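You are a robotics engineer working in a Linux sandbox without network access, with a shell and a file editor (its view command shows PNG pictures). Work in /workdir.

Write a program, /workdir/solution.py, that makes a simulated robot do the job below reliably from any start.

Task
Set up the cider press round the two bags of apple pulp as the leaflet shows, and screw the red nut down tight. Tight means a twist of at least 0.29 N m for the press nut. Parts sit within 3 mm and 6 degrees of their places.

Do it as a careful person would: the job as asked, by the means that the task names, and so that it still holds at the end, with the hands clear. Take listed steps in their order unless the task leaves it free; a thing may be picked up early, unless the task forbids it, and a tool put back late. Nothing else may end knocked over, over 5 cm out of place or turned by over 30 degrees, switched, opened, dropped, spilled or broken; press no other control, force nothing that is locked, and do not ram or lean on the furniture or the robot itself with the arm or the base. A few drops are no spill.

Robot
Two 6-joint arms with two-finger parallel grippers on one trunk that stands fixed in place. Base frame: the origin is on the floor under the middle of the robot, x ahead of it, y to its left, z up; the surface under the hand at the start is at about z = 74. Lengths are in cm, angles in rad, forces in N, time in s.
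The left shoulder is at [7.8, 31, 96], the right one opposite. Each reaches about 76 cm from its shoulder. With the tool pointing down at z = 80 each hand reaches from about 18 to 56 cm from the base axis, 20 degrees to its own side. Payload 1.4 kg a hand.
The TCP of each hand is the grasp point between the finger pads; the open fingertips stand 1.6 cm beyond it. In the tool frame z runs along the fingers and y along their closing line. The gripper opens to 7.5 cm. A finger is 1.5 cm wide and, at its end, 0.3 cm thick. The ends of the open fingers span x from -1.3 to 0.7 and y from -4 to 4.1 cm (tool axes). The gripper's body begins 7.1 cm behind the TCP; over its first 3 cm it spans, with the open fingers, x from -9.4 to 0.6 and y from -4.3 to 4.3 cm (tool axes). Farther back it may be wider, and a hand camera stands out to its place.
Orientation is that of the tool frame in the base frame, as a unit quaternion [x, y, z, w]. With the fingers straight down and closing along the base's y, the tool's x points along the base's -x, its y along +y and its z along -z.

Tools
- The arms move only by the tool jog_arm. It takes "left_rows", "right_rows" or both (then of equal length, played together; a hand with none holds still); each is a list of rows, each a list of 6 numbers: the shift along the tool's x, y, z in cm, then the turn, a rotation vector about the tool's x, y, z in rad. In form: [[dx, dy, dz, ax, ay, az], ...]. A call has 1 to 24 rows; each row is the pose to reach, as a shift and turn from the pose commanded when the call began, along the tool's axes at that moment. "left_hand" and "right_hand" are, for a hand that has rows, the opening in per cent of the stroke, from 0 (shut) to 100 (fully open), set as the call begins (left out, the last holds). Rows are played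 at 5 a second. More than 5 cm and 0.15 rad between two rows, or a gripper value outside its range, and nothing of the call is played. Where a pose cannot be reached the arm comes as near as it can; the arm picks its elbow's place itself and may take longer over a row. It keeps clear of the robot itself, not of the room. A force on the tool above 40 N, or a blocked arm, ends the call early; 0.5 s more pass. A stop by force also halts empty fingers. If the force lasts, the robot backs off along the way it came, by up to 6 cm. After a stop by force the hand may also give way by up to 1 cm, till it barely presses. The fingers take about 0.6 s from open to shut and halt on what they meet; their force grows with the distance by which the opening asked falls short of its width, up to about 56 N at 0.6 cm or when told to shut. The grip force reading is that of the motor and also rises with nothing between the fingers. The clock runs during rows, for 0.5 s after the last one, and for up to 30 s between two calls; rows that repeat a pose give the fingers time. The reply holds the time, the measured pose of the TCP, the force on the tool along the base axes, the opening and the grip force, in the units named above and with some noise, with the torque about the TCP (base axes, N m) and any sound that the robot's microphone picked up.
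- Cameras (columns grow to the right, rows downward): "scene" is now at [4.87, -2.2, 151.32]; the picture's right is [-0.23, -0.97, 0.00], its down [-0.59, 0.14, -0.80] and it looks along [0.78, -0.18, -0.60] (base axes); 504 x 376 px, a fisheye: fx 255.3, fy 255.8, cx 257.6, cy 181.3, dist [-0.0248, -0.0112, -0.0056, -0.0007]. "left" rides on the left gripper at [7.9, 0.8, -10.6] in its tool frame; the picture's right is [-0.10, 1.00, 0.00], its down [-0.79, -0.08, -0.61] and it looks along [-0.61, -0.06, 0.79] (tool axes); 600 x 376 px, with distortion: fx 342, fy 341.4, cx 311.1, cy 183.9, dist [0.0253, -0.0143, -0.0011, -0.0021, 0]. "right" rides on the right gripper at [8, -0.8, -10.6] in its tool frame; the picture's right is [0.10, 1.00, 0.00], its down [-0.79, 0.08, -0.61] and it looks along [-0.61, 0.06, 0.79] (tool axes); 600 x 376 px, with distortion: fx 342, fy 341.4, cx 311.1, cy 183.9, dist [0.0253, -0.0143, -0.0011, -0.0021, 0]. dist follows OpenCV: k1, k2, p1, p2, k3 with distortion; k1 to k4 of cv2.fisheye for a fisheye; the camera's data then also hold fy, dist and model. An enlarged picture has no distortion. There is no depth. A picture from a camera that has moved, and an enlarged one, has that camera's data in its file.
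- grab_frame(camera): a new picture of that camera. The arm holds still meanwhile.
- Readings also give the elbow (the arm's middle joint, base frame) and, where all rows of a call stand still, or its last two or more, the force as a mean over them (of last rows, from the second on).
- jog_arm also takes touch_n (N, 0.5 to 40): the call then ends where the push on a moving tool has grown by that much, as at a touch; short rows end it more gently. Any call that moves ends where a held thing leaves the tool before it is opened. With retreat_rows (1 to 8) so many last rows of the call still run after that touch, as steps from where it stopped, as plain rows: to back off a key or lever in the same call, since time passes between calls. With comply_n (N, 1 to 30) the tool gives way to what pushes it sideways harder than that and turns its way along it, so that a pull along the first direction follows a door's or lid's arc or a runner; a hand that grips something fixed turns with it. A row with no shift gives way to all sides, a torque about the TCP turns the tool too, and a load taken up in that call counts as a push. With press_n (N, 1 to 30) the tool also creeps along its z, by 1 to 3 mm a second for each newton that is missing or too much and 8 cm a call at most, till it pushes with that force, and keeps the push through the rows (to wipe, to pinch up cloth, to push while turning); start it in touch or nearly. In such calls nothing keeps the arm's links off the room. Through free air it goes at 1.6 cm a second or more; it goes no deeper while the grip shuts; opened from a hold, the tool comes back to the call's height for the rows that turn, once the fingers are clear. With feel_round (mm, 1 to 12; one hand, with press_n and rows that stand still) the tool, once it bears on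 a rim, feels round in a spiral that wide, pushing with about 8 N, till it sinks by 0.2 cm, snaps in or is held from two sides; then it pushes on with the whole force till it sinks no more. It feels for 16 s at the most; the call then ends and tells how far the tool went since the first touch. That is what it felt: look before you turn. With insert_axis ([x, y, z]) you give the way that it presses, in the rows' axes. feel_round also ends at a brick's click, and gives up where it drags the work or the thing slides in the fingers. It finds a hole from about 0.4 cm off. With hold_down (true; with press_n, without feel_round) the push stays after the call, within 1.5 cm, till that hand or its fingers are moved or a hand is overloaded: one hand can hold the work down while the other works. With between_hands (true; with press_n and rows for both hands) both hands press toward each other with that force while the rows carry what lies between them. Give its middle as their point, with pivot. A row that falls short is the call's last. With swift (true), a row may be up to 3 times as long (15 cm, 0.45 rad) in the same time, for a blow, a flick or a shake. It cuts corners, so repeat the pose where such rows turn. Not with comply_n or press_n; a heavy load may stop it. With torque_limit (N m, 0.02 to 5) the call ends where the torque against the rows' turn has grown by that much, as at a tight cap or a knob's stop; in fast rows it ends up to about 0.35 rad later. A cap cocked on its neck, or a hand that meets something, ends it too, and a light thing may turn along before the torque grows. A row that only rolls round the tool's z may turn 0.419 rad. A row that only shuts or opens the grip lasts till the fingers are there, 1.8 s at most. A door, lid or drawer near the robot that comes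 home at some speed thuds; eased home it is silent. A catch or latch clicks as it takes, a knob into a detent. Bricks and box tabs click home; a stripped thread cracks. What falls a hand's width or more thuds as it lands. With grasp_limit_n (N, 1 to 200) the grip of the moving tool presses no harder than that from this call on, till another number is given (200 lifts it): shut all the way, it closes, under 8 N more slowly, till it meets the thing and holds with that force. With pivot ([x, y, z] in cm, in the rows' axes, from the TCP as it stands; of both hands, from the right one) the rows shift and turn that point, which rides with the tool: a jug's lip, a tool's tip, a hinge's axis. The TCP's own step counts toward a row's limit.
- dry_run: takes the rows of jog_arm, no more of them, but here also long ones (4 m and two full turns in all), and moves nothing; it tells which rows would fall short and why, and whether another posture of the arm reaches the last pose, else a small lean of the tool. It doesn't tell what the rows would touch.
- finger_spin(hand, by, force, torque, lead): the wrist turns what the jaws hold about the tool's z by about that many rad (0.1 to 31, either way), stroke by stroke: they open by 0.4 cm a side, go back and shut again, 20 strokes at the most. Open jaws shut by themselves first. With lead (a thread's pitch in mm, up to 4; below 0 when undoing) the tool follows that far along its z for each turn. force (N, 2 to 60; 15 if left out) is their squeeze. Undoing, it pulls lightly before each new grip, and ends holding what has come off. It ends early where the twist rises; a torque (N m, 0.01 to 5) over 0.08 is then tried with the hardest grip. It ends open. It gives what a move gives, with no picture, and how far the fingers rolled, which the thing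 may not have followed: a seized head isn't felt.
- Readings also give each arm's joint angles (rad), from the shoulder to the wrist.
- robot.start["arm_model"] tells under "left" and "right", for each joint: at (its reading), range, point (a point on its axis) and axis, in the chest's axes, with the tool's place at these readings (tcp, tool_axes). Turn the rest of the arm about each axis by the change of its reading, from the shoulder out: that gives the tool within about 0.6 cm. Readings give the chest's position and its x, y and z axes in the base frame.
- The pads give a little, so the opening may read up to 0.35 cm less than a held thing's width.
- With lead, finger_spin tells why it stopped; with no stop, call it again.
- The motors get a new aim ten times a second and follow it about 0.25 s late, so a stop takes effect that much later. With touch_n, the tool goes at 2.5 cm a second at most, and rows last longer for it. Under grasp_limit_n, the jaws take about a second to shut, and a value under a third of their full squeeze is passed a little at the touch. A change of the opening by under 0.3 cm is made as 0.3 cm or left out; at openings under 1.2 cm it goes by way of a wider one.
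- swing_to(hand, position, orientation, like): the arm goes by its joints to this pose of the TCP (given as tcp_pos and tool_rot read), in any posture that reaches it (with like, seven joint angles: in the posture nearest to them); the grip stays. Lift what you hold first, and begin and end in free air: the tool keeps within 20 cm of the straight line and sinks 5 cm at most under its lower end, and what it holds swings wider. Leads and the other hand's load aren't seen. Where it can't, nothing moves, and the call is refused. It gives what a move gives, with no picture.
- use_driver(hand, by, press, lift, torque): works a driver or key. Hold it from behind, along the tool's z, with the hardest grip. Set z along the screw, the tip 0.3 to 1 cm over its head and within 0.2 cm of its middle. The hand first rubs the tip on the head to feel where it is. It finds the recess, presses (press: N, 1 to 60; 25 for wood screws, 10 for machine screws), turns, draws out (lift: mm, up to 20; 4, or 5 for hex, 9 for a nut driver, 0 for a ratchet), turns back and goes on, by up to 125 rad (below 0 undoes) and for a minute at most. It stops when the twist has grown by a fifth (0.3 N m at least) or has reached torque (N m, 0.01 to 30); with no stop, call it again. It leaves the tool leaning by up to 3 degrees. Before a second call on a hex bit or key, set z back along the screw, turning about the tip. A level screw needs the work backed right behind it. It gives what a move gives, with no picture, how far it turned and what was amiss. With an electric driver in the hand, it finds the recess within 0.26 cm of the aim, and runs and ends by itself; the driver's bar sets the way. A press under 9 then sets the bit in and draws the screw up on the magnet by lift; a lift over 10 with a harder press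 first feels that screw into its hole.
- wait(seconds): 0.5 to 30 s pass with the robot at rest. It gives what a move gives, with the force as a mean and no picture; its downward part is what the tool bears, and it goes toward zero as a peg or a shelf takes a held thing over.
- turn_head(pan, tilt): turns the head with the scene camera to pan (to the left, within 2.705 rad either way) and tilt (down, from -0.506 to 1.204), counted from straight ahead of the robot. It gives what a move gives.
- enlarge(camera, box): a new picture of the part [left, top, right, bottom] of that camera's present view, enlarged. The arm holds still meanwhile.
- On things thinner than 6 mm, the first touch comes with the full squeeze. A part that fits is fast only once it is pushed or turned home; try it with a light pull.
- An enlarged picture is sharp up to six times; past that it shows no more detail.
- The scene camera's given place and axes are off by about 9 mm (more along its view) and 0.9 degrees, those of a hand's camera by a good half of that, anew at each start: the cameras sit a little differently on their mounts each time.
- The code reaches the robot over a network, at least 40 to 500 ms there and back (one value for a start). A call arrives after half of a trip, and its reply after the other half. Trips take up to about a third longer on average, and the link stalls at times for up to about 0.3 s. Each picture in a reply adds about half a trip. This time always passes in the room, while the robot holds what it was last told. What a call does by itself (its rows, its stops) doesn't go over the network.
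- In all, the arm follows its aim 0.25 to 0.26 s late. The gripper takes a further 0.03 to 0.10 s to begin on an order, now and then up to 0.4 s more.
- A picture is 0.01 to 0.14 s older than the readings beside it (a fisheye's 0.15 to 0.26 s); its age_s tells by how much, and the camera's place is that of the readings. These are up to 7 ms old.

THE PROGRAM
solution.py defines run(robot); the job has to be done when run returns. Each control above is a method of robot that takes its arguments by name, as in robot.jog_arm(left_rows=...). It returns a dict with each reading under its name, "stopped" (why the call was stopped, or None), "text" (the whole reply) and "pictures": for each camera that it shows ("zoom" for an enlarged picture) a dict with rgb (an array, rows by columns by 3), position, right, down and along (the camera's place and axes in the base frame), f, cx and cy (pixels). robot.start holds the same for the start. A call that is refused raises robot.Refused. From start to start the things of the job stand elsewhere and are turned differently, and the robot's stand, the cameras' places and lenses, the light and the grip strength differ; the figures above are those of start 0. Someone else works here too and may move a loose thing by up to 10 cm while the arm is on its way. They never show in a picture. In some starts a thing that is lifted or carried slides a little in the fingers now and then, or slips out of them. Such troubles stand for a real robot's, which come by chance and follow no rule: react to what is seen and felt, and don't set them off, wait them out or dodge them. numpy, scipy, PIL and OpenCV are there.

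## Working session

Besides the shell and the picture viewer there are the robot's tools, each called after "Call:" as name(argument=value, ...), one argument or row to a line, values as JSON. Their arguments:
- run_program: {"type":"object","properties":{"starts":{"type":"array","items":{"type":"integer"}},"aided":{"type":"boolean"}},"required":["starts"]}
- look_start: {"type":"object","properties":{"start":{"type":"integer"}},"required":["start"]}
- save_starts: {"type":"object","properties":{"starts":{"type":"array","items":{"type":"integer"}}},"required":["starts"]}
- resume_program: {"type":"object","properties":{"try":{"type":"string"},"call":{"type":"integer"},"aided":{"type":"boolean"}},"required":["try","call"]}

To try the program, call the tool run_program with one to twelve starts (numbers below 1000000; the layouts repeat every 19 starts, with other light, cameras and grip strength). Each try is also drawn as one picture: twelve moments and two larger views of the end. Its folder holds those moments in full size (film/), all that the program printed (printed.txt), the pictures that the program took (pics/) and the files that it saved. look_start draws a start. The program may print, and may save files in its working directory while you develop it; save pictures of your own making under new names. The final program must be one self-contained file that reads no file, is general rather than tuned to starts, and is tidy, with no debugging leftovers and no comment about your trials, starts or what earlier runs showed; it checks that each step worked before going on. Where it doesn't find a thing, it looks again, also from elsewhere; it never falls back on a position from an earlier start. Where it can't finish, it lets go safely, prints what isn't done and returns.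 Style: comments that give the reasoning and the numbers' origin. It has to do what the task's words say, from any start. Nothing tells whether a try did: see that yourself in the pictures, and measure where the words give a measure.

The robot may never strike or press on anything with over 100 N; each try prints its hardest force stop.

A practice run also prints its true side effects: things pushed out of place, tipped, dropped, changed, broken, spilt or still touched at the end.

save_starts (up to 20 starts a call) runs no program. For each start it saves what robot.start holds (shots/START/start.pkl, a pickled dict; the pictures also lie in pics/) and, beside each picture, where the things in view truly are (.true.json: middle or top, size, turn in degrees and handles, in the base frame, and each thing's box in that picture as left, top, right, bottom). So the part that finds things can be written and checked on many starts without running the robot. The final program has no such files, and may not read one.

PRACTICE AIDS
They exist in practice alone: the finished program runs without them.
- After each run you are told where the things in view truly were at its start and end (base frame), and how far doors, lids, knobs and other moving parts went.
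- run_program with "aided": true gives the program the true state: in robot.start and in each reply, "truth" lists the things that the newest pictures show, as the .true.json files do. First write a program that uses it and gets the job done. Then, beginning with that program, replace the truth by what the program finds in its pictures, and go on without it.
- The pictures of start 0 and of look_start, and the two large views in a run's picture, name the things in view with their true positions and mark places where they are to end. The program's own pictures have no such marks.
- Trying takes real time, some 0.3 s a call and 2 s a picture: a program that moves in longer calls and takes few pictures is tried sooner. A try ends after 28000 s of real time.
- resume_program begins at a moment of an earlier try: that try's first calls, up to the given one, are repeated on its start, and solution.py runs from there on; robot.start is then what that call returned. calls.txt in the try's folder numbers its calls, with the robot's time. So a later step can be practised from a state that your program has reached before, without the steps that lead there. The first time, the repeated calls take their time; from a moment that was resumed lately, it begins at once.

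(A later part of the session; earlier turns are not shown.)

```bash
cd /workdir && cat src/b_view.py
```

```text
# --------------------------------------------------------------------------
# Pictures, and fitting shapes to the edges in them
# --------------------------------------------------------------------------

DIRECTIONS = 12     # edge directions told apart in the coarse search, 15 degrees each


def camera_pose(picture):
    axes = np.array([picture["right"], picture["down"], picture["along"]]).T
    return pose(Rotation.from_matrix(axes).as_matrix(), picture["position"])


def sample(image, uv):
    """Bilinear values of an image at pixel places of any shape."""
    places = uv.reshape(-1, 2).astype(np.float32)
    padded = np.resize(places, (len(places) // 1000 + 1, 1000, 2))   # remap limits each side's length
    values = cv2.remap(image, padded, None, cv2.INTER_LINEAR, borderMode=cv2.BORDER_REPLICATE)
    return values.reshape((-1,) + image.shape[2:])[:len(places)].reshape(uv.shape[:-1] + image.shape[2:])


class View:
    """A picture freed of distortion, with its edges, taken by the camera at a node."""

    def __init__(self, picture, camera):
        self.camera = camera
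        self.f = np.array([picture["f"], picture.get("fy", picture["f"])])
        self.centre = np.array([picture["cx"], picture["cy"]])
        rgb = picture["rgb"]
        if picture.get("model") == "radial":
            K = np.array([[self.f[0], 0, self.centre[0]], [0, self.f[1], self.centre[1]], [0, 0, 1]])
            maps = cv2.initUndistortRectifyMap(K, np.array(picture["dist"]), None, K,
                                               rgb.shape[1::-1], cv2.CV_32FC1)
            rgb = cv2.remap(rgb, *maps, cv2.INTER_CUBIC, borderMode=cv2.BORDER_REPLICATE)
        self.rgb, self.size = rgb, np.array(rgb.shape[1::-1])
        self.smooth = cv2.GaussianBlur(rgb.astype(np.float32), (0, 0), 0.9)
        self._find_edges()

    def _find_edges(self):
        # The root of the brightness evens out edges in light and in shadow. Colour
        # differences count double: they tell things apart, where shadows change only brightness.
        r, g, b = np.moveaxis(np.sqrt(self.smooth + 10), 2, 0)
        self.channels = np.dstack([(r + g + b) / 3, (r - b), (r + b) / 2 - g])
        self.dx = cv2.Scharr(self.channels, cv2.CV_32F, 1, 0) / 32
        self.dy = cv2.Scharr(self.channels, cv2.CV_32F, 0, 1) / 32
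        xx, yy, xy = dot(self.dx, self.dx), dot(self.dy, self.dy), dot(self.dx, self.dy)
        xx, yy, xy = (cv2.GaussianBlur(m, (0, 0), 0.7) for m in (xx, yy, xy))
        strength = np.sqrt(np.hypot(xx - yy, 2 * xy))
        angle = np.arctan2(2 * xy, xx - yy) / 2
        # Most of a picture is plain, so its lower quartile of gradients measures the grain.
        self.floor = max(0.05, 3.0 * float(np.percentile(strength, 25)))
        grid = np.dstack(np.meshgrid(*(np.arange(n, dtype=np.float32) for n in self.size)))
        step = np.dstack([np.cos(angle), np.sin(angle)])
        # On a mottled surface, such as the bags' cloth, an edge has to stand out from the mottling.
        mottling = cv2.medianBlur((40 * np.minimum(strength / self.floor, 1.5)).astype(np.uint8), 15) / 40
        ridge = strength > self.floor * np.maximum(1, 2.3 * mottling)
        for side in (-1, 1):
            ridge &= strength >= cv2.remap(strength, grid + side * step, None, cv2.INTER_LINEAR)
        self.ridge, self.angle = ridge, angle

    def distances(self):
        """For each edge direction, every pixel's distance to the nearest such edge, in quarter pixels."""
        maps = []
        for k in range(DIRECTIONS):
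            alike = np.cos(2 * (self.angle - k * np.pi / DIRECTIONS)) > np.cos(2 * rad(17))
            distance = cv2.distanceTransform((~(self.ridge & alike)).astype(np.uint8), cv2.DIST_L2, 3)
            maps.append(np.rint(4 * np.minimum(distance, 63)).astype(np.uint8))
        return np.array(maps).ravel()

    def colours(self):
        """Coarse colour masks. They are taken relative to the table's wood, which cancels a colour cast."""
        r, g, b = np.moveaxis(np.log(self.smooth + 8), 2, 0)
        brown = (r - b > 0.35) & (r - 2 * g + b < 0.25) & (g > 4.2)
        r, g, b = (c - np.median(c[brown] if brown.any() else c) for c in (r, g, b))
        warmth, redness = r - b, r - 2 * g + b
        wood, light = (warmth > -0.33) & (redness < 0.3), (warmth > -0.72) | (g > 0.6)
        masks = dict(red=redness > 0.35, wood=wood, table=(np.abs(warmth) < 0.33) & (np.abs(redness) < 0.22),
                     oak=wood | ((warmth > -0.56) & (g > 0.35)),      # its tops are often overexposed
                     pale=light & (warmth < 0.15) & (g > -0.9), cloth=light & (warmth < -0.15) & (g > -1.2),
                     grey=(warmth < -0.35) & (g < 0.4))
        return {name: mask.ravel() for name, mask in masks.items()}

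    def without(self, claimed):
        """The same view, less the edges that are explained already."""
        rest = copy.copy(self)
        rest.ridge = self.ridge & (claimed == 0)
        vars(rest).pop("distances", None)
        return rest

    def frozen(self):
        """The same view, with the camera staying where it is now."""
        still = copy.copy(self)
        still.camera = copy.copy(self.camera)
        still.camera.hang_on(None)
        return still

    def pixel(self, uv):
        u, v = ((uv[..., k] + 0.5).astype(np.int32).clip(0, self.size[k] - 1) for k in (0, 1))
        return v * int(self.size[0]) + u

    def edge_distance(self, uv, normals):
        k = np.rint(np.arctan2(normals[..., 1], normals[..., 0]) * DIRECTIONS / np.pi).astype(int)
        return self.distances.take(k % DIRECTIONS * self.size.prod() + self.pixel(uv)).astype(np.float32) / 4

    def in_picture(self, p):
        """The pixels of points that are given in the camera's frame."""
        depth = np.maximum(p[..., 2], 0.5)
        return np.stack([p[..., k] / depth * float(self.f[k]) + float(self.centre[k]) for k in (0, 1)], -1)

    def project(self, points):
        return self.in_picture(apply(inv(self.camera.world), points))

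    def rays(self, uv):
        xy = (uv - self.centre) / self.f
        return np.concatenate([xy, np.ones_like(xy[..., :1])], -1) @ self.camera.world[:3, :3].T

    def on_level(self, uv, z):
        """Where the sight lines through these pixels meet the level z."""
        eye, rays = self.camera.world[:3, 3], self.rays(uv)
        return eye + rays * ((z - eye[2]) / rays[..., 2:])

    def inside(self, uv, margin=3):
        x, y = np.moveaxis((uv + [0, margin] - self.centre) / self.f, -1, 0)
        return ((uv > margin) & (uv < self.size - 1 - margin)).all(-1) & (y < np.polyval(self.camera.sill[::-1], x))

    def first_hit(self, rays, bodies):
        """For each ray, how far it gets, and which of the bodies stops it (-1: none)."""
        eye = self.camera.world[:3, 3]
        hits = [np.full(len(rays), 1e9)]
        for body in bodies:
            local = inv(body.world)
            hits.append(body.shape.entry(local[:3, :3] @ eye + local[:3, 3], rays @ local[:3, :3].T))
        return np.min(hits, axis=0), np.argmin(hits, axis=0) - 1


class Outline:
    """The edge samples of one body that show in one view."""

    def __init__(self, view, body, blockers, clip=True):
        self.view, self.body, self.blockers = view, body, blockers
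        self.index = np.arange(len(body.shape.edges))
        keep = self.update() & (view.inside(self.uv) | (not clip))
        if body.kind and body.kind.sunk:
            keep &= self.points[:, 2] > body.kind.sunk * (abs(body.world[2, 2]) > 0.9)
        if keep.any():
            # The solids have sharp edges, which stand 0.41 radii proud of rounded ones. The test
            # is made outside them, so that no edge hides behind its own faces.
            proud = 0.05 + 0.45 * np.minimum(body.shape.edges[:, 12:13], 1.0)
            rays = (self.points + proud * self.outward - view.camera.world[:3, 3])[keep]
            reach, _ = view.first_hit(rays, blockers)
            keep[keep] = reach > 1 - 0.1 / np.linalg.norm(rays, axis=1)
        self.index = self.index[keep]
        self.update()

    def update(self):
        """Projects the samples anew; returns which of them face the camera."""
        view, T, E = self.view, self.body.world, self.body.shape.edges[self.index]
        camera = view.camera.world
        axis = apply(T, E[:, :3])
        along, face_a, face_b = (E[:, k:k + 3] @ T[:3, :3].T for k in (3, 6, 9))
        sight = unit(axis - camera[:3, 3])
        radius = E[:, 12:13]
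        lean = radius[:, 0] / np.linalg.norm(axis - camera[:3, 3], axis=1)
        front_a, front_b = dot(face_a, sight) < -lean, dot(face_b, sight) < -lean
        self.silhouette = front_a != front_b
        middle, across = unit(face_a + face_b), np.cross(along, sight)
        side = unit(across) * np.sign(dot(across, middle))[:, None]
        self.outward = np.where(self.silhouette[:, None], side, middle)
        self.points = axis + radius * self.outward
        p = apply(inv(camera), self.points)
        depth = np.maximum(p[:, 2:], 1e-3)
        self.uv = p[:, :2] / depth * view.f + view.centre
        # slope: pixels moved for each cm that a point moves in the world
        self.slope = (camera[:3, :2].T - (p[:, :2] / depth)[..., None] * camera[:3, 2]) \
            * (view.f / depth)[..., None]
        tangent = unit(dot(self.slope, along[:, None]))
        self.normals = tangent[:, ::-1] * [1, -1]
        away = np.where(self.silhouette[:, None], side, face_b)
        self.normals *= np.where(dot(self.normals, dot(self.slope, away[:, None])) < 0, -1, 1)[:, None]
        self.shade = E[:, 14]
        seen = self.silhouette | (front_a & front_b & (E[:, 13] > 0))
        return seen & (p[:, 2] > 2) & (np.linalg.norm(across, axis=1) > 0.25)

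    def motion(self, node):
        """Pixels that each sample moves for a small shift and turn of a node, in its own axes."""
        sign = int(self.body.rides_on(node)) - int(self.view.camera.rides_on(node))
        T = node.world
        lever = np.cross((self.points - T[:3, 3])[:, None], self.slope)
        return sign * np.concatenate([self.slope @ T[:3, :3], lever @ T[:3, :3]], -1)

    def match(self, window):
        """The offset (px) along each normal to the best edge within about `window`, and its weight."""
        view = self.view
        steps = np.arange(-np.ceil(2 * window + 1), np.ceil(2 * window + 1) + 0.1, 0.5)
        uv = self.uv[:, None] + self.normals[:, None] * steps[:, None]
        dx, dy = sample(view.dx, uv), sample(view.dy, uv)
        nx, ny = self.normals[:, 0, None, None], self.normals[:, 1, None, None]
        rise = dx * nx + dy * ny
        across = np.linalg.norm(rise, axis=-1)
        along = np.linalg.norm(dx * ny - dy * nx, axis=-1)
        before, here, after = across[:, :-2], across[:, 1:-1], across[:, 2:]
        peak = (here >= before) & (here > after) & (here > view.floor) & (along[:, 1:-1] < 0.6 * here)
        # Shade is judged in green, in which steel and the red pan differ most.
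        peak &= (rise[:, 1:-1, 0] - rise[:, 1:-1, 2] * 2 / 3) * self.shade[:, None] <= 0
        merit = peak * here / (here + 3 * view.floor) * np.exp(-0.5 * (steps[1:-1] / window) ** 2)
        rows, best = np.arange(len(uv)), merit.argmax(1)
        a, b, c = before[rows, best], here[rows, best], after[rows, best]
        offset = steps[1:-1][best] + 0.25 * ((a - c) / np.minimum(a - 2 * b + c, -1e-9)).clip(-1, 1)
        return offset, peak[rows, best] * b / (b + view.floor)

    def found(self):
        """Which samples have an edge of the picture right on them."""
        if not len(self.index):
            return np.zeros(0, bool)
        scale = np.linalg.norm(self.slope, axis=-1).mean()
        within = 1.5 + min(1.5, scale * self.body.kind.uneven) if self.body.kind else 1.5
        offset, weight = self.match(within)
        return (weight > 0) & (np.abs(offset) < within)


def spread(shift_cm, turn_deg, T=np.eye(4), pivot=None):
    """A prior: how far a node may be off, along and about its own axes (one sigma).

    With the node's pose T in some frame given, the numbers are meant along that frame's
    axes instead, and with a pivot, the turns are about that point of the frame.
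    """
    sigmas = np.r_[np.ones(3) * shift_cm, rad(np.ones(3) * turn_deg)]
    motions = np.eye(6)
    if pivot is not None:
        motions[:3, 3:] = np.cross(np.eye(3), T[:3, 3] - pivot).T
    return (np.kron(np.eye(2), T[:3, :3].T) @ motions * sigmas)[:, sigmas > 0]


def root(covariance):
    """The spread that has this covariance."""
    values, vectors = np.linalg.eigh(covariance)
    return (vectors * np.sqrt(values.clip(0)))[:, values > 1e-10]


def search(outlines, node, prior, tries=1500):
    """Moves a node to where its outlines best lie on edges, anywhere within the prior.

    Random poses are scored, the best kept and varied, with ever less slack.
    """
    outlines = [o for o in outlines if len(o.index)]
    total = sum(len(o.index) for o in outlines)
    if total < 8:
        return
    rng = np.random.default_rng(0)
    thin = max(1, round(total / 250))
    motions = [(o.motion(node)[::thin] @ prior).astype(np.float32) for o in outlines]
    pixels = np.sqrt(np.mean(np.concatenate(motions) ** 2) * 2 * prior.shape[1])
    best, scale = np.zeros((1, prior.shape[1])), 1.2
    while True:
        slack = max(1.2, 0.22 * scale * pixels)
        tried = best[rng.integers(len(best), size=tries)] + scale * rng.normal(size=(tries, prior.shape[1]))
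        tried = np.r_[best, tried].astype(np.float32)
        score = np.zeros(len(tried))
        for o, motion in zip(outlines, motions):
            uv = o.uv[::thin].astype(np.float32) + np.tensordot(tried, motion, (1, 2))
            score += (1 / (1 + (o.view.edge_distance(uv, o.normals[::thin]) / slack) ** 2)).sum(1)
        score = score * thin / total - 0.004 * (tried ** 2).sum(1)
        best = tried[np.argsort(-score)[:40]]
        if scale * pixels < 1.5:
            break
        scale *= 0.62
    node.T = node.T @ from_row(prior @ best[0])
    for o in outlines:
        o.update()


def refine(outlines, priors, means=None, windows=(3.0, 2.0, 1.5, 1.2, 1.0)):
    """Least-squares fit of several nodes at once; returns each node's remaining covariance.

    priors maps a node to its spread, means to the pose about which that spread holds.
    """
    outlines = [o for o in outlines if len(o.index)]
    nodes = list(priors)
    ends = np.cumsum([priors[n].shape[1] for n in nodes])
    state = np.concatenate([np.linalg.pinv(priors[n]) @ to_row(inv((means or {}).get(n, n.T)) @ n.T)
                            for n in nodes])
    for window in windows:
        information, pull = np.eye(len(state)), -state
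        for o in outlines:
            offset, weight = o.match(window)
            # Neighbouring samples share their errors, so each counts as if good to 1.5 px only.
            weight = weight / (1 + (offset / (0.7 * window)) ** 2) ** 2 / 1.5 ** 2
            J = np.hstack([dot(np.swapaxes(o.motion(n) @ priors[n], 1, 2), o.normals[:, None])
                           for n in nodes])
            # Blur and glare swell or shrink a whole outline by about 0.5 px; that must not pass for nearness.
            swell = weight * o.silhouette
            weighted = J * weight[:, None] - np.outer(swell, swell @ J) / (swell.sum() + 1 / 0.5 ** 2)
            information += weighted.T @ J
            pull += weighted.T @ offset
        step = np.linalg.solve(information, pull)
        state = state + step
        for node, part in zip(nodes, np.split(step, ends[:-1])):
            node.T = node.T @ from_row(priors[node] @ part)
        for o in outlines:
            o.update()
    covariance = np.linalg.inv(information)
    return {n: priors[n] @ covariance[b - priors[n].shape[1]:b, b - priors[n].shape[1]:b] @ priors[n].T
            for n, b in zip(nodes, ends)}


def agreement(outlines):
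    """The share of the samples that lie on an edge, and how many samples there are."""
    found = np.concatenate([o.found() for o in outlines] + [np.zeros(0, bool)])
    return (found.mean() if len(found) else 0.0), len(found)
```

```bash
cd /workdir && sed -n 183,230p runs/041_start122/log.txt | cut -c1-220; echo; grep -n -A32 "^plan stave left 9" runs/041_start127/log.txt | cut -c1-220 | head -70
```

```text
  placed stave 0.01 cm 0.5 deg
== state 400 fill stave real 1316 cpu 218
plan stave right 4.5 4.5 False [34.59 29.41 78.86] -> [45.89 -4.21 81.8 ] True
  L51 c407 t864 r 0.85 0.79 hand [ 0.08 -0.1   0.04  0.12  0.04  0.  ] stave [-0.06 -0.02  0.01  0.01 -0.01  0.69] [0.3  0.15 0.1 ]
  L52 c409 t868 r 0.30 0.85 hand [ 0.03 -0.03  0.07  0.06  0.02 -0.01] stave [-0.03  0.    0.02 -0.    0.03 -0.01] [0.29 0.17 0.07]
Trouble: the stave isn't where it was seen
== recover 409
  L53 c422 survey 20 things 6s pan [40.1  -0.07] -89.6 weak []
plan stave right 5.6 5.6 False [40.96 31.89 78.86] -> [45.89 -4.21 81.8 ] True
  L54 c428 t915 r 0.67 0.72 hand [-0.01 -0.01  0.02  0.04 -0.05 -0.  ] stave [-0.   -0.01 -0.05  0.01 -0.01 -0.03] [0.33 0.16 0.11]
  L55 c430 t919 r 0.00 0.88 hand [-0.04 -0.03 -0.02  0.04 -0.03 -0.05] stave [-0.   -0.01 -0.    0.   -0.   -0.  ] [0.34 0.18 0.11]
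Trouble: the stave isn't where it was seen
== recover 430
  L56 c443 survey 20 things 7s pan [40.1  -0.07] -89.6 weak []
plan stave right 7.8 7.8 False [34.59 29.41 78.86] -> [45.89 -4.21 81.8 ] True
  L57 c449 t967 r 0.80 0.79 hand [ 0.06 -0.02  0.03  0.03  0.04  0.04] stave [-0.03 -0.04  0.01  0.01 -0.02  0.59] [0.31 0.15 0.1 ]
  L58 c451 t970 r 0.15 0.87 hand [ 0.02 -0.07  0.03  0.05  0.06 -0.01] stave [-0.09  0.01  0.05 -0.    0.02  0.03] [0.3  0.17 0.07]
Trouble: the stave isn't where it was seen
== recover 451
  L59 c463 survey 20 things 135s pan [40.1  -0.07] -89.7 weak []
  L60 c466 t1024 l 0.00 0.81 hand [-0.01  0.01 -0.09  0.   -0.04  0.  ]
   choose stave 2 [35.04 29.81 78.78] tilt 7 -> [34.49 29.31 79.1 ] tilt 0
  L61 c466 t1024 l 0.92 0.80 hand [ 0.01  0.   -0.04 -0.03  0.01 -0.01] stave [ 0.03 -0.    0.04  0.13  0.27 -2.53] [0.07 0.15 0.23]
plan stave right 9.7 9.7 False [40.97 31.91 78.86] -> [45.89 -4.22 81.8 ] True
  L62 c473 t1050 r 0.77 0.65 hand [-0.04  0.07 -0.06 -0.04 -0.    0.03] stave [ 0.01  0.06 -0.01  0.01 -0.01 -0.55] [0.33 0.15 0.11]
  L63 c476 t1055 r 0.00 0.78 hand [ 0.05  0.09 -0.07 -0.05 -0.   -0.05] stave [0. 0. 0. 0. 0. 0.] [0.34 0.17 0.11]
Trouble: the stave isn't where it was seen
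== recover 476
  L64 c489 survey 20 things 141s pan [40.1  -0.07] -89.6 weak [('stave', array([41., 32., 79.]), np.float64(0.54))]
  L65 c492 t1112 l 0.00 0.73 hand [-0.01 -0.05  0.    0.03 -0.01 -0.01]
   choose stave 1 [41.08 32.01 78.92] tilt 3 -> [40.74 31.72 79.29] tilt 0
  L66 c492 t1112 l 0.83 0.73 hand [-0.01 -0.02  0.01  0.    0.   -0.01] stave [ 0.   -0.06 -0.01 -0.78 -0.43  0.96] [0.08 0.14 0.22]
plan stave left 1.7 0.3 False [37.45 20.91 78.86] -> [27.18 13.29 78.5 ] False
  L67 c495 t1143 l 0.92 0.68 hand [ 0.14 -0.04 -0.09 -0.03 -0.04 -0.13] stave [ 0.    0.06  0.01 -0.04  0.    1.35] [0.1  0.08 0.16]
  L68 c497 t1146 l 0.92 0.69 hand [ 0.    0.05  0.01 -0.03 -0.02 -0.02] stave [-0.   -0.01 -0.   -0.   -0.01 -0.06] [0.1  0.06 0.15]
   gripped 1.12 of 1.20 lean 0 [-0.01  0.    0.04  0.    0.1   0.  ]
  L69 c507 t1165 l 0.96 0.86 hand [-0.02  0.02 -0.01  0.01 -0.17 -0.17] stave [-0.08  0.01  0.06  0.07 -0.41  0.03] [0.06 0.02 0.09]
  L70 c511 t1171 l 0.90 0.86 hand [ 0.06  0.02 -0.03 -0.01  0.05  0.07] stave [-0.05  0.01 -0.04 -0.17 -0.01  0.05] [0.07 0.02 0.08]
     0.64 0.65 lag 0.01 [0.06 0.05] [-1.7  2.9  0.8] 
     0.39 0.49 lag 0.10 [-0.03 -0.04] [-1.  -0.1  0.3] 
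     0.14 0.22 lag 0.08 [ 0.03 -0.04] [ 0.2 -0.1 -0.8] 
     -0.11 -0.12 lag -0.01 [-0.   -0.03] [0.4 0.2 1.5] 
     -0.36 -0.12 lag 0.24 [ 0.01 -0.  ] [-0.3  0.5  3.5] 
     -0.61 -0.13 lag 0.48 [0.02 0.02] [-1.   1.2  5.5] 
   lower -> -0.13 (end -0.70 entry -inf) [0.02 0.02 0.13 0.1  0.1  0.13] [-1.   1.2  5.5]
  L71 c525 t1191 l 0.96 0.87 hand [ 0.09 -0.01 -0.03 -0.09 -0.07  0.06] stave [ 0.07 -0.01 -0.08  0.19  0.26 -0.29] [0.08 0.02 0.12]
   rests [-0.07  0.01 -0.08 -0.19 -0.25 -0.29]
  placed stave 0.08 cm 0.4 deg
```

```bash
cd /workdir && cat mont.py; cd runs/041_start122; python3 -c "
import cv2,numpy as np
ims=[cv2.resize(cv2.imread('L%03d.jpg'%k),None,fx=.6,fy=.6) for k in (51,54,55,57,58,63)]
h=max(i.shape[0] for i in ims); w=max(i.shape[1] for i in ims)
ims=[np.pad(i,((0,h-i.shape[0]),(0,w-i.shape[1]),(0,0))) for i in ims]
cv2.imwrite('/tmp/m.png',np.vstack([np.hstack(ims[k:k+2]) for k in (0,2,4)]))"
```

```text
import sys
from PIL import Image, ImageDraw
def mont(files,out,cols,scale=1.0):
    ims=[Image.open(f).convert('RGB') for f in files]
    ims=[i.resize((int(i.width*scale),int(i.height*scale)),Image.LANCZOS) for i in ims]
    w=max(i.width for i in ims);h=max(i.height for i in ims)
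    rows=(len(ims)+cols-1)//cols
    W=Image.new('RGB',(w*cols,h*rows))
    d=ImageDraw.Draw(W)
    for k,i in enumerate(ims):
        W.paste(i,((k%cols)*w,(k//cols)*h)); d.text(((k%cols)*w+2,(k//cols)*h+2),files[k].split('/')[-1],fill=(255,255,0))
    W.save(out)
if __name__=='__main__':
    mont(sys.argv[4:],sys.argv[1],int(sys.argv[2]),float(sys.argv[3]))
```

View /tmp/m.png

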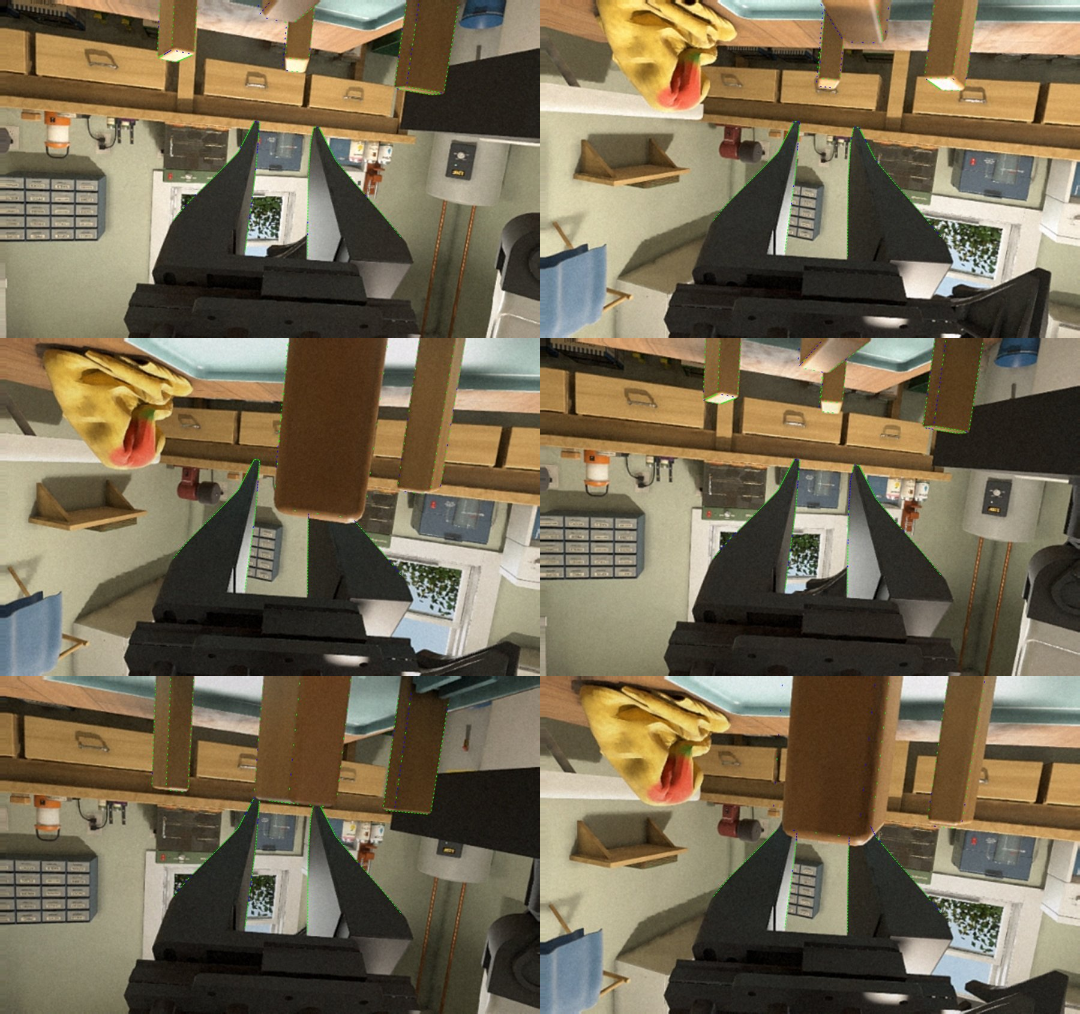

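```bash
cd /workdir && grep -n "^plan\|Trouble" runs/041_start127/log.txt | cut -c1-150; grep -n -A45 "== state 826" runs/041_start127/log.txt | cut -c1-240
```

```text
13:plan bag left 5.0 1.3 False [59.92 25.01 77.65] -> [38.26 -2.33 77.25] False
29:plan bag right 2.7 2.7 False [38.17 -2.33 77.24] -> [ 55.88 -15.64  80.58] True
52:plan bag left 9.3 4.1 False [44.94 24.97 77.65] -> [38.26 -2.33 77.25] False
70:plan bag right 4.4 4.4 False [38.25 -2.23 77.23] -> [ 49.1  -15.16  80.58] True
90:plan bag right 4.0 4.0 False [ 49.25 -15.16  80.57] -> [ 49.08 -15.16  80.58] True
98:plan bag right 3.7 3.7 False [ 49.03 -15.39  80.54] -> [ 49.08 -15.16  80.58] True
111:plan bag right 3.3 3.3 False [ 49.31 -15.37  80.52] -> [ 49.12 -15.28  80.58] True
119:plan bag right 3.4 3.4 False [ 42.04 -14.8   80.59] -> [ 42.28 -14.72  80.62] True
129:plan stave right 1.4 1.4 False [40.6   7.97 78.86] -> [ 52.82 -15.59  81.82] True
151:plan stave left 3.1 3.1 False [44.79 18.47 78.86] -> [ 51.8  -11.32  81.83] True
177:plan stave left 2.1 2.1 False [49.23 17.31 78.86] -> [48.46 -8.45 81.84] True
200:plan stave left 2.1 2.1 False [38.04 19.31 78.86] -> [44.05 -8.1  81.83] True
223:plan stave right 2.1 2.1 False [46.57  7.97 78.86] -> [ 40.28 -10.38  81.83] True
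247:plan stave right 4.2 4.2 False [50.36  7.41 78.86] -> [ 51.08 -19.66  81.85] True
249:plan stave right 5.0 5.0 False [52.55 15.04 78.86] -> [ 51.08 -19.66  81.85] True
275:plan stave right 5.8 5.8 False [50.37  7.43 78.83] -> [ 47.37 -21.94  81.81] True
295:plan stave left 5.4 5.4 False [58.57  8.01 78.86] -> [ 42.98 -21.57  81.81] True
297:plan stave right 5.2 5.2 False [58.43  8.1  78.86] -> [ 42.98 -21.57  81.81] True
319:plan stave right 5.8 5.8 False [62.19  8.91 78.86] -> [ 39.62 -18.71  81.82] True
339:plan stave left 29.9 9.9 True [77.49  1.9  78.46] -> None False
342:Trouble: the fingers didn't close on the stave
345:plan stave left 29.6 9.6 True [77.46  1.88 78.46] -> None False
348:Trouble: the fingers didn't close on the stave
351:Trouble: no hand can bring a stave to its place
354:Trouble: no hand can bring a stave to its place
357:Trouble: no hand can bring a stave to its place
338:== state 826 fill stave real 1981 cpu 294
339-plan stave left 29.9 9.9 True [77.49  1.9  78.46] -> None False
340-  L96 c833 t1400 l 1.00 1.00 hand [-0.11  0.03  0.05 -0.04 -0.13 -0.  ] stave [ 0.11  0.29 -0.02 -0.01 -0.01 -3.77] [0.14 0.25 0.11]
341-  L97 c836 t1404 l 0.94 0.94 hand [-0.13 -0.1   0.04  0.02 -0.07 -0.05] stave [ 0.21  0.08 -0.04 -0.01 -0.03 -2.77] [0.11 0.21 0.09]
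342-Trouble: the fingers didn't close on the stave
343-== recover 842
344-  L98 c853 survey 20 things 8s pan [ 45.73 -15.02] -94.5 weak []
345-plan stave left 29.6 9.6 True [77.46  1.88 78.46] -> None False
346-  L99 c858 t1466 l 1.00 1.00 hand [-0.05  0.01  0.04 -0.02 -0.05 -0.02] stave [ 0.03  0.26  0.   -0.01 -0.01 -3.3 ] [0.14 0.24 0.11]
347-  L100 c861 t1470 l 0.93 0.93 hand [-0.1  -0.15  0.03  0.04 -0.04 -0.07] stave [ 0.26  0.07 -0.01 -0.01 -0.05 -1.94] [0.11 0.21 0.09]
348-Trouble: the fingers didn't close on the stave
349-== recover 868
350-  L101 c879 survey 20 things 171s pan [ 45.73 -15.02] -94.5 weak []
351-Trouble: no hand can bring a stave to its place
352-== recover 879
353-  L102 c887 survey 20 things 3s pan [ 45.73 -15.02] -94.5 weak []
354-Trouble: no hand can bring a stave to its place
355-== recover 887
356-  L103 c895 survey 20 things 3s pan [ 45.73 -15.02] -94.5 weak []
357-Trouble: no hand can bring a stave to its place
358-Giving up: no hand can bring a stave to its place
359-Not done: 1 x stave not in place; 1 x hoop not in place; 2 x half board not in place; 2 x block not in place; 1 x drilled block not in place; 1 x washer not in place; 1 x nut not in place; the nut isn't tight
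360-  L104 c904 survey 20 things 4s pan [ 45.73 -15.02] -94.6 weak []
361-true (0, 0, 'bag') [-0.1   0.    0.02] 0 0.0
362-true (0, 1, 'bag') [ 0.11 -0.08  0.02] 0 0.0
363-true (1, 0, 'stave') [-0.12 -0.    0.  ] 0 0.0
364-true (1, 1, 'stave') [-0.08 -0.07  0.  ] 0 0.0
365-true (1, 2, 'stave') [-0.09  0.01  0.  ] 0 0.0
366-true (1, 3, 'stave') [-0.01 -0.04  0.  ] 0 0.0
367-true (1, 4, 'stave') [-0.07 -0.03  0.  ] 0 1.0
368-true (2, 4, 'stave') [-0.07 -0.03  0.  ] 0 1.4210854715202004e-14
369-true (2, 3, 'stave') [-0.01 -0.04  0.  ] 0 0.0
370-true (2, 2, 'stave') [ 0.04 -0.04  0.  ] 0 0.0
371-true (2, 1, 'stave') [ 0.06 -0.04  0.  ] 0 1.0
372-Off: ba0.10 ba0.14
373-End calls 904 real 2537 cpu 602
```

```bash
cd /workdir && cat src/e_arm.py
```

```text
# --------------------------------------------------------------------------
# The arms. Link lengths and joint ranges are those of robot.start["arm_model"];
# the gripper's form is fitted to pictures of it.
# --------------------------------------------------------------------------

LINKS = np.array([26.4, 25.22, 7.4, 6.3])   # upper arm, forearm, wrist, and the motor square to that
ELBOW_BEND = 0.2403                         # the elbow's reading with the arm straight
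WRIST_POINT = np.array([-4.4, 0, -16.62])   # where the last two axes meet, in the tool's frame
DOWN = np.diag([-1.0, 1.0, -1.0])
# The elbow stays bent: in a straighter arm the force reckoned from the motors runs wild.
RANGES = np.array([[-2.58, 3.02], [-1.536, 2.059], [0.46, 3.054], [-1.536, 1.536], [0.035, 3.107], [-2.059, 2.059]])
STROKE = 7.5

# A finger's sections from the tip back: z, the far and the near x, the inner face's y at both, the outer y
FINGER = np.array([[1.59, -0.44, 0.61, 0.0, 0.0, 0.267], [0.4, -1.54, 0.61, 0.0, 0.0, 0.479],
                   [-1.1, -2.91, 0.61, 0.084, 0.03, 0.745], [-2.6, -4.25, 0.61, 0.174, 0.047, 1.35],
                   [-4.1, -6.45, 0.61, 0.44, 0.13, 2.01], [-5.3, -9.3, 0.78, 0.2, 0.22, 2.29]])


def finger_shape(side):
    s = Shape(0.15)
    z, far, near, inner_far, inner_near, outer = FINGER.T
    rings = np.transpose([[far, side * inner_far, z], [near, side * inner_near, z],
                          [near, side * outer, z], [far, side * outer, z]], (2, 0, 1))
    for a, b in zip(rings, rings[1:]):
        s.hull([a, b])
        back, flank = unit(np.cross(EY, b[0] - a[0])), unit(np.cross(EX, b[2] - a[2]))
        s.line(a[0], b[0], -side * EY, back * np.sign(back[2]))
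        s.line(a[1], b[1], -side * EY, EX, crease=False)
        s.line(a[2], b[2], flank * np.sign(side * flank[1]), EX, crease=False)
    s.line(*rings[0, :2], -side * EY, EZ)
    s.line(*rings[0, 1:3], EX, EZ)
    return s.hull(list(itertools.product((-9.4, 0.7), (0.2 * side, 2.4 * side), (-5.3, -7.1)))).finish(13)


def finger_balls():
    """Balls (x, y, z, radius) that fill a finger."""
    balls = []
    for z in np.r_[1.45:-2.7:-0.55, -3.2:-6.5:-1.0]:
        _, far, near, inner, _, outer = (np.interp(-z, -FINGER[:, 0], column) for column in FINGER.T)
        r = (outer - inner) / 2
        xs = np.linspace(far + 0.6 * r, near - 0.8 * r, int((near - far) / max(0.55, 1.3 * r)) + 2)
        balls += [(x, inner + r, z, r + 0.05 * (1.45 - z)) for x in xs]     # more margin away from the tip
    return np.array(balls)


FINGER_SHAPES = {side: finger_shape(side) for side in (1, -1)}
PALM_SHAPE = Shape().box((-9.4, -4.3, -8.7), (0.7, 4.3, -6.2), edges=None).finish(14)
FINGER_BALLS = finger_balls()
CAMERA_MIDDLE = np.array([8.9, 0.9, -12.0])     # on the left hand; the right one is its mirror image
# Palm, motor and camera stalk, each with about 0.5 cm of margin, and the camera
BODY_BALLS = np.array([(x, y, -7.5, 1.9) for x in np.linspace(-8.4, -0.4, 6) for y in np.linspace(-3.2, 3.2, 5)]
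                      + [(-4.4, 0, z, 3.5) for z in (-10.5, -13)] + [(-8.4, y, -9.7, 1.9) for y in (-2.5, 0, 2.5)]
                      + [(x, 0.06 * (x + 4.4), -12.2, 1.35) for x in np.arange(-0.5, 7, 1.0)] + [(*CAMERA_MIDDLE, 2.2)])


def wrist_shape(side):
    """What else of a hand may hide things from the scene camera: the motor, the camera's stalk and the camera."""
    s = Shape().cylinder(3.1, -19.5, -8.4, frame=shift(WRIST_POINT[0]), rims=())
    s.box((0, -0.7, -13), (12.5, 0.7, -11.5), frame=shift(WRIST_POINT[0]) @ turned(about_z=3.3 * side), edges=None)
    return s.box((-1.25,) * 3, (1.25,) * 3, frame=shift(*CAMERA_MIDDLE * [1, side, 1]) @ turned(0, -37.5, 0),
                 edges=None).finish(24)


def gripper_balls(side, widths):
    """For each opening, the balls that fill a hand."""
    fingers = FINGER_BALLS + np.multiply.outer(widths, [[0, 0.5, 0, 0]])
    body = np.broadcast_to(BODY_BALLS * [1, side, 1, 1], (len(widths),) + BODY_BALLS.shape)
    return np.concatenate([fingers, fingers * [1, -1, 1, 1], body], 1)


def shoulder(side):
    return np.array([6.0, 30.0 * side, 96.0])


def arm_points(side, q):
    """The elbow, the forearm's end, the wrist point, and the middle of the motor that sticks out from there."""
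    slopes = np.cumsum(q[..., 1:4] + [0, -ELBOW_BEND, ELBOW_BEND], axis=-1)[..., [0, 1, 2, 2], None] - np.c_[[0, 0, 0, np.pi / 2]]
    points = 2 * EX + np.cumsum(LINKS[:, None] * (np.sin(slopes) * EX + np.cos(slopes) * EZ), axis=-2)
    return apply(pose(rot(-side * q[..., :1] * EZ), shoulder(side)), points)


def forward(side, q):
    """The tool's pose for joint angles (the six real ones of the seven that are read)."""
    R = rot(-side * q[..., :1] * EZ) @ rot((q[..., 1:4].sum(-1, keepdims=True) - np.pi) * EY) \
        @ rot(side * (q[..., 4:5] - np.pi / 2) * EX) @ DOWN @ rot(-side * q[..., 5:] * EZ)
    return pose(R, arm_points(side, q)[..., 2, :] - R @ WRIST_POINT)


def inverse(side, T):
    """Joint angles for a tool pose; out of reach, the elbow comes out straight, and so out of range."""
    wrist = T[..., :3, 3] + T[..., :3, :3] @ WRIST_POINT - shoulder(side)
    azimuth = np.arctan2(wrist[..., 1], wrist[..., 0])
    R = rot(-azimuth[..., None] * EZ) @ T[..., :3, :3]
    slope = np.arctan2(R[..., 0, 2], R[..., 2, 2]) % (2 * np.pi)
    ahead = np.sin(slope)[..., None] * R[..., 2, :] - np.cos(slope)[..., None] * R[..., 0, :]
    r = np.hypot(wrist[..., 0], wrist[..., 1]) - 2 - LINKS[2] * np.sin(slope)
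    z = wrist[..., 2] - LINKS[2] * np.cos(slope)
    upper, fore = LINKS[:2]
    bend = np.arccos(((r * r + z * z - upper ** 2 - fore ** 2) / (2 * upper * fore)).clip(-1, 1))
    lift = np.arctan2(r, z) - np.arctan2(fore * np.sin(bend), upper + fore * np.cos(bend))
    return np.stack([-side * azimuth, lift, bend + ELBOW_BEND, slope - lift - bend - ELBOW_BEND,
                     np.pi / 2 + side * np.arcsin(R[..., 1, 2].clip(-1, 1)),
                     -side * np.arctan2(ahead[..., 1], -ahead[..., 0])], -1)


def slack(side, q, width):
    """How far (rad) the nearest joint is from the end of its range, or the hand from the robot's keep-clear zone.

    The zone and the balls that stay out of it are fitted to the answers of dry_run, to about 0.4 cm.
    15 cm count as 1 rad.
    """
    # x, y, z, radius, and the share of the opening by which the ball moves along y
    half = np.array([(0, -0.1, 0.7, 3.4, 0.5), (-0.1, 0.9, -5.5, 4.2, 0.5), (-6.2, -0.3, -5.9, 5.5, 0.5),
                     (-9.7, 3.9, -9.3, 3.2, 0)])
    balls = np.vstack([half, half * [1, -1, 1, 1, -1], (9.1, 0.9 * side, -12.2, 3.9, 0)])
    x, y, z = np.moveaxis(apply(forward(side, q), balls[:, :3] + np.multiply.outer(width, np.outer(balls[:, 4], EY))), -1, 0)
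    plate = np.linalg.norm(np.maximum([x - 14, np.abs(y) - 42, np.abs(z - 82.4) - 2.7], 0), axis=0)
    column = np.linalg.norm([x - 6, np.abs(y) - 30, np.maximum(z - 97.3, 0)], axis=0) - 3.7
    free = (np.minimum(plate, column) - balls[:, 3]).min(-1)
    return np.minimum(np.minimum(q - RANGES[:, 0], RANGES[:, 1] - q).min(-1), (free - 0.25) / 15)


def tool_pose(p, yaw=0.0, pitch=0.0, roll=0.0):
    """The fingers down, then rolled sideways, pitched forward and turned left (degrees)."""
    return shift(*p) @ turned(0, 0, yaw) @ turned(0, -pitch, 0) @ turned(roll, 0, 0) @ pose(DOWN)


class Trouble(Exception):
    """A step didn't go as it should."""


class Errors:
    """How the true tool differs from the one that is read; a Kalman filter learns it from pictures.

    The state: an offset for each joint, its sag for each cm of lever, the arm's pose
    in the scene camera's world, and a small rest that holds only near where it was seen.
    """

    SIGMAS = np.r_[0.02, 0.025, 0.03, 0.05, 0.05, 0.05, 0, 4e-4, 6e-4, 2e-3, 2e-3, 2e-3,
                   0.9, 0.9, 0.6, 0.006, 0.006, 0.016, 0.12, 0.12, 0.12, 0.004, 0.004, 0.004]
    MIDDLE = shift(40, 0, TABLE)

    def __init__(self, side):
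        self.side, self.state, self.covariance = side, np.zeros(24), np.diag(self.SIGMAS ** 2)

    def offsets(self, q, state):
        nudged = q[..., None, :] + 1e-3 * np.r_[np.zeros((1, 6)), np.eye(6)]
        heights = forward(self.side, nudged)[..., 2, :] @ [-3, 0, -9, 1]    # of the gripper's middle
        return state[..., :6] + state[..., 6:12] * (heights[..., 1:] - heights[..., :1]) / 1e-3

    def base(self, state):
        return self.MIDDLE @ from_row(state[..., 12:18]) @ inv(self.MIDDLE)

    def true_pose(self, q, state=None):
        state = self.state if state is None else state
        return self.base(state) @ forward(self.side, q + self.offsets(q, state)) @ from_row(state[..., 18:])

    def joints_for(self, T):
        """The readings at which the tool truly is at T."""
        q = inverse(self.side, inv(self.base(self.state)) @ T @ inv(from_row(self.state[18:])))
        return q - self.offsets(q, self.state)

    def fade(self, distance, angle):
        keep = np.r_[np.ones(18), np.full(6, np.exp(-distance / 20 - angle / 0.8))]
        self.state = self.state * keep
        self.covariance = self.covariance * np.outer(keep, keep) + np.diag((1 - keep ** 2) * self.SIGMAS ** 2)

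    def prior(self, q):
        """The covariance of the tool's pose, and how that pose follows the state."""
        J = to_row(inv(self.true_pose(q)) @ self.true_pose(q, self.state + 1e-5 * np.eye(24))).T / 1e-5
        return J @ self.covariance @ J.T + np.diag(np.r_[np.full(3, 0.03), np.full(3, 0.0015)] ** 2), J

    def learn(self, q, T, covariance):
        """Takes in a fit of the tool's pose that was made under this filter's prior."""
        before, J = self.prior(q)
        gain = self.covariance @ J.T @ np.linalg.inv(before)
        self.covariance = self.covariance - gain @ (before - covariance) @ gain.T
        expected, start = self.true_pose(q), self.state
        wanted = J @ gain @ to_row(inv(expected) @ T)
        self.state = start + gain @ to_row(inv(expected) @ T)
        # A large first step isn't quite linear; the rest of it is made up.
        self.state += gain @ (wanted - to_row(inv(expected) @ self.true_pose(q)))


class Arm:
    """One arm: where its hand truly is, and moves to true poses."""

    def __init__(self, robot, name):
        self.robot, self.name, self.side = robot, name, 1 if name == "left" else -1
        self.errors, self.hand, self.held = Errors(self.side), Node(np.eye(4)), None
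        self.fingers = [Node(np.eye(4), self.hand, FINGER_SHAPES[side]) for side in (1, -1)]
        self.parts = self.fingers + [Node(np.eye(4), self.hand, PALM_SHAPE)]
        self.read, self.calibrated = None, False
        self.take_in(robot.start)
        self.mount = inv(self.read) @ camera_pose(robot.start["pictures"][name])    # as it is said to be
        self.camera = Node(self.mount, self.hand)
        self.aim = self.read            # the pose last commanded, from which rows count
        self.adrift = True              # whether that pose is only guessed, as at the start and after a stop
        self.trim = np.zeros(6)         # what the command is ahead by, against friction and load
        self.intent = None              # the pose at which it is about to take or to leave a part
        self.source = None              # the pose at which it took its load
        self.shunned = []               # such poses at which something went wrong
        self.rest = self.errors.joints_for(tool_pose((22, 47 * self.side, 100), yaw=45 * self.side))

    def take_in(self, reply):
        def reading(key):
            return np.array(reply[f"{self.name}_{key}"], float)

        read = pose(Rotation.from_quat(reading("tool_rot")).as_matrix(), reading("tcp_pos"))
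        if self.read is not None:
            self.errors.fade(*gap(self.read, read))
        self.read, self.q, self.reply = read, inverse(self.side, read), reply
        self.width, self.force, self.moment = float(reading("gripper_width")), reading("force"), reading("moment")
        self.hand.T = self.errors.true_pose(self.q)
        for finger, side in zip(self.fingers, (1, -1)):
            finger.T = shift(y=side * self.width / 2)

    def bulk(self):
        """The wrist and the links as bodies, roughly."""
        joints = np.vstack([shoulder(self.side), apply(self.errors.base(self.errors.state), arm_points(self.side, self.q))])
        bodies = [Node(self.hand.T, shape=wrist_shape(self.side))]
        for a, b in zip(joints, joints[1:]):
            z, length = unit(b - a), np.linalg.norm(b - a)
            x = unit(np.cross(z, [0.1, 1, 0]))
            bodies.append(Node(pose(np.c_[x, np.cross(z, x), z], a),
                               shape=Shape().cylinder(3.0, -3, length + 3, rims=()).finish(length + 6)))
        return bodies

    def leeway(self, T, width):
        return slack(self.side, self.errors.joints_for(T), width)

    def command(self, q):
        T = forward(self.side, q)
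        return pose(rot(self.trim[3:]) @ T[..., :3, :3], T[..., :3, 3] + self.trim[:3])

    def jog(self, poses, opening=None, **options):
        """Plays commanded poses as rows. A stop is Trouble, unless the options ask for stops."""
        if opening is not None:
            options[f"{self.name}_hand"] = float(np.clip(100 * opening / STROKE, 0, 100))
        rows = to_row(inv(self.aim) @ np.array(poses))
        self.take_in(self.robot.jog_arm(**{f"{self.name}_rows": rows.tolist()}, **options))
        stopped = self.reply["stopped"]
        short = "out of reach" in self.reply["text"]
        self.aim, self.adrift = (self.read, True) if stopped or short else (poses[-1], self.adrift)
        if short and len(poses) > 1:    # a single row only works the fingers
            raise Trouble(f"the {self.name} arm fell short")
        if stopped and not {"touch_n", "torque_limit", "press_n"} & set(options):
            raise Trouble(f"the {self.name} arm was stopped: {stopped}")

    def follow(self, path, speed=3.0, opening=None, **options):
        """Goes through joint angles at up to `speed` cm a row, easing in and out so that the arm doesn't swing."""
        corners = np.vstack([inverse(self.side, self.untrimmed_aim()), path])
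        along = np.linspace(0, len(corners) - 1, 24 * len(corners))
        dense = np.column_stack([np.interp(along, np.arange(len(corners)), joint) for joint in corners.T])
        T = forward(self.side, dense)
        distance, angle = gap(T[:-1], T[1:])
        effort = np.r_[0, np.cumsum(np.maximum(distance / speed, angle / min(0.11, 0.06 * speed)) + 1e-9)]
        marks = np.linspace(0, effort[-1], int(effort[-1] / 17) + 2)
        for first, last in zip(marks, marks[1:]):
            count = int(last - first + min(5, 1.5 + 1.5 * np.sqrt((last - first) * speed)))
            pace = np.minimum(np.minimum(np.arange(count) + 0.5, count - np.arange(count) - 0.5), 4)
            at = first + (last - first) * np.cumsum(pace) / pace.sum()
            rows = self.command(np.column_stack([np.interp(at, effort, joint) for joint in dense.T]))
            self.jog(rows, opening, **options)
            opening = None
            if self.reply["stopped"]:
                break

    def swing_home(self):
        """Of all moves, only this one names its pose outright; so it makes the commanded pose known again."""
        home = forward(self.side, self.rest)
        self.take_in(self.robot.swing_to(hand=self.name, position=home[:3, 3].tolist(),
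                                         orientation=Rotation.from_matrix(home[:3, :3]).as_quat().tolist(),
                                         like=self.reply[f"{self.name}_joint angles"]))
        self.aim, self.adrift, self.trim = home, False, np.zeros(6)

    def untrimmed_aim(self):
        return pose(rot(-self.trim[3:]) @ self.aim[:3, :3], self.aim[:3, 3] - self.trim[:3])

    def move(self, T, speed=0.8):
        """A straight move to a true pose."""
        distance, angle = gap(self.hand.T, T)
        count = int(distance / 1.5 + angle / 0.1) + 1
        path = self.errors.joints_for(between(self.hand.T, T, (np.arange(count) + 1) / count))
        if slack(self.side, path, self.width).min() < -0.03:
            raise Trouble(f"the {self.name} arm can't reach there")
        self.follow(path, speed)

    def miss(self, T, point):
        """What the hand lacks to T: the shift of a point of it and the turn, along the world's axes."""
        return np.r_[(T - self.hand.T)[:3] @ np.r_[point, 1], rot_vector(T[:3, :3] @ self.hand.T[:3, :3].T)]

    def settle(self, T, within=0.1, point=PAD, tries=5):
        """Trims the command until a point of the hand is where it would be at T; heights count less.

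        Friction puts each step about 0.8 mm off at random, so what will do grows from try to try.
        """
        for count in range(tries):
            miss = self.miss(T, point)
            distance, askew = np.linalg.norm(miss[:3] * [1, 1, 0.4]), np.linalg.norm(miss[3:]) > 0.017
            if distance < within + 0.01 * count and not askew:
                break
            self.trim += self.miss(T, np.zeros(3)) if askew else np.r_[miss[:3], 0, 0, 0] * (0.7 if distance < 0.25 else 1)
            self.trim = self.trim.clip(-np.repeat([2.0, 0.08], 3), np.repeat([2.0, 0.08], 3))
            self.follow([self.errors.joints_for(T)], 0.4)

    def grip(self, opening):
        self.jog([self.aim], opening)
```

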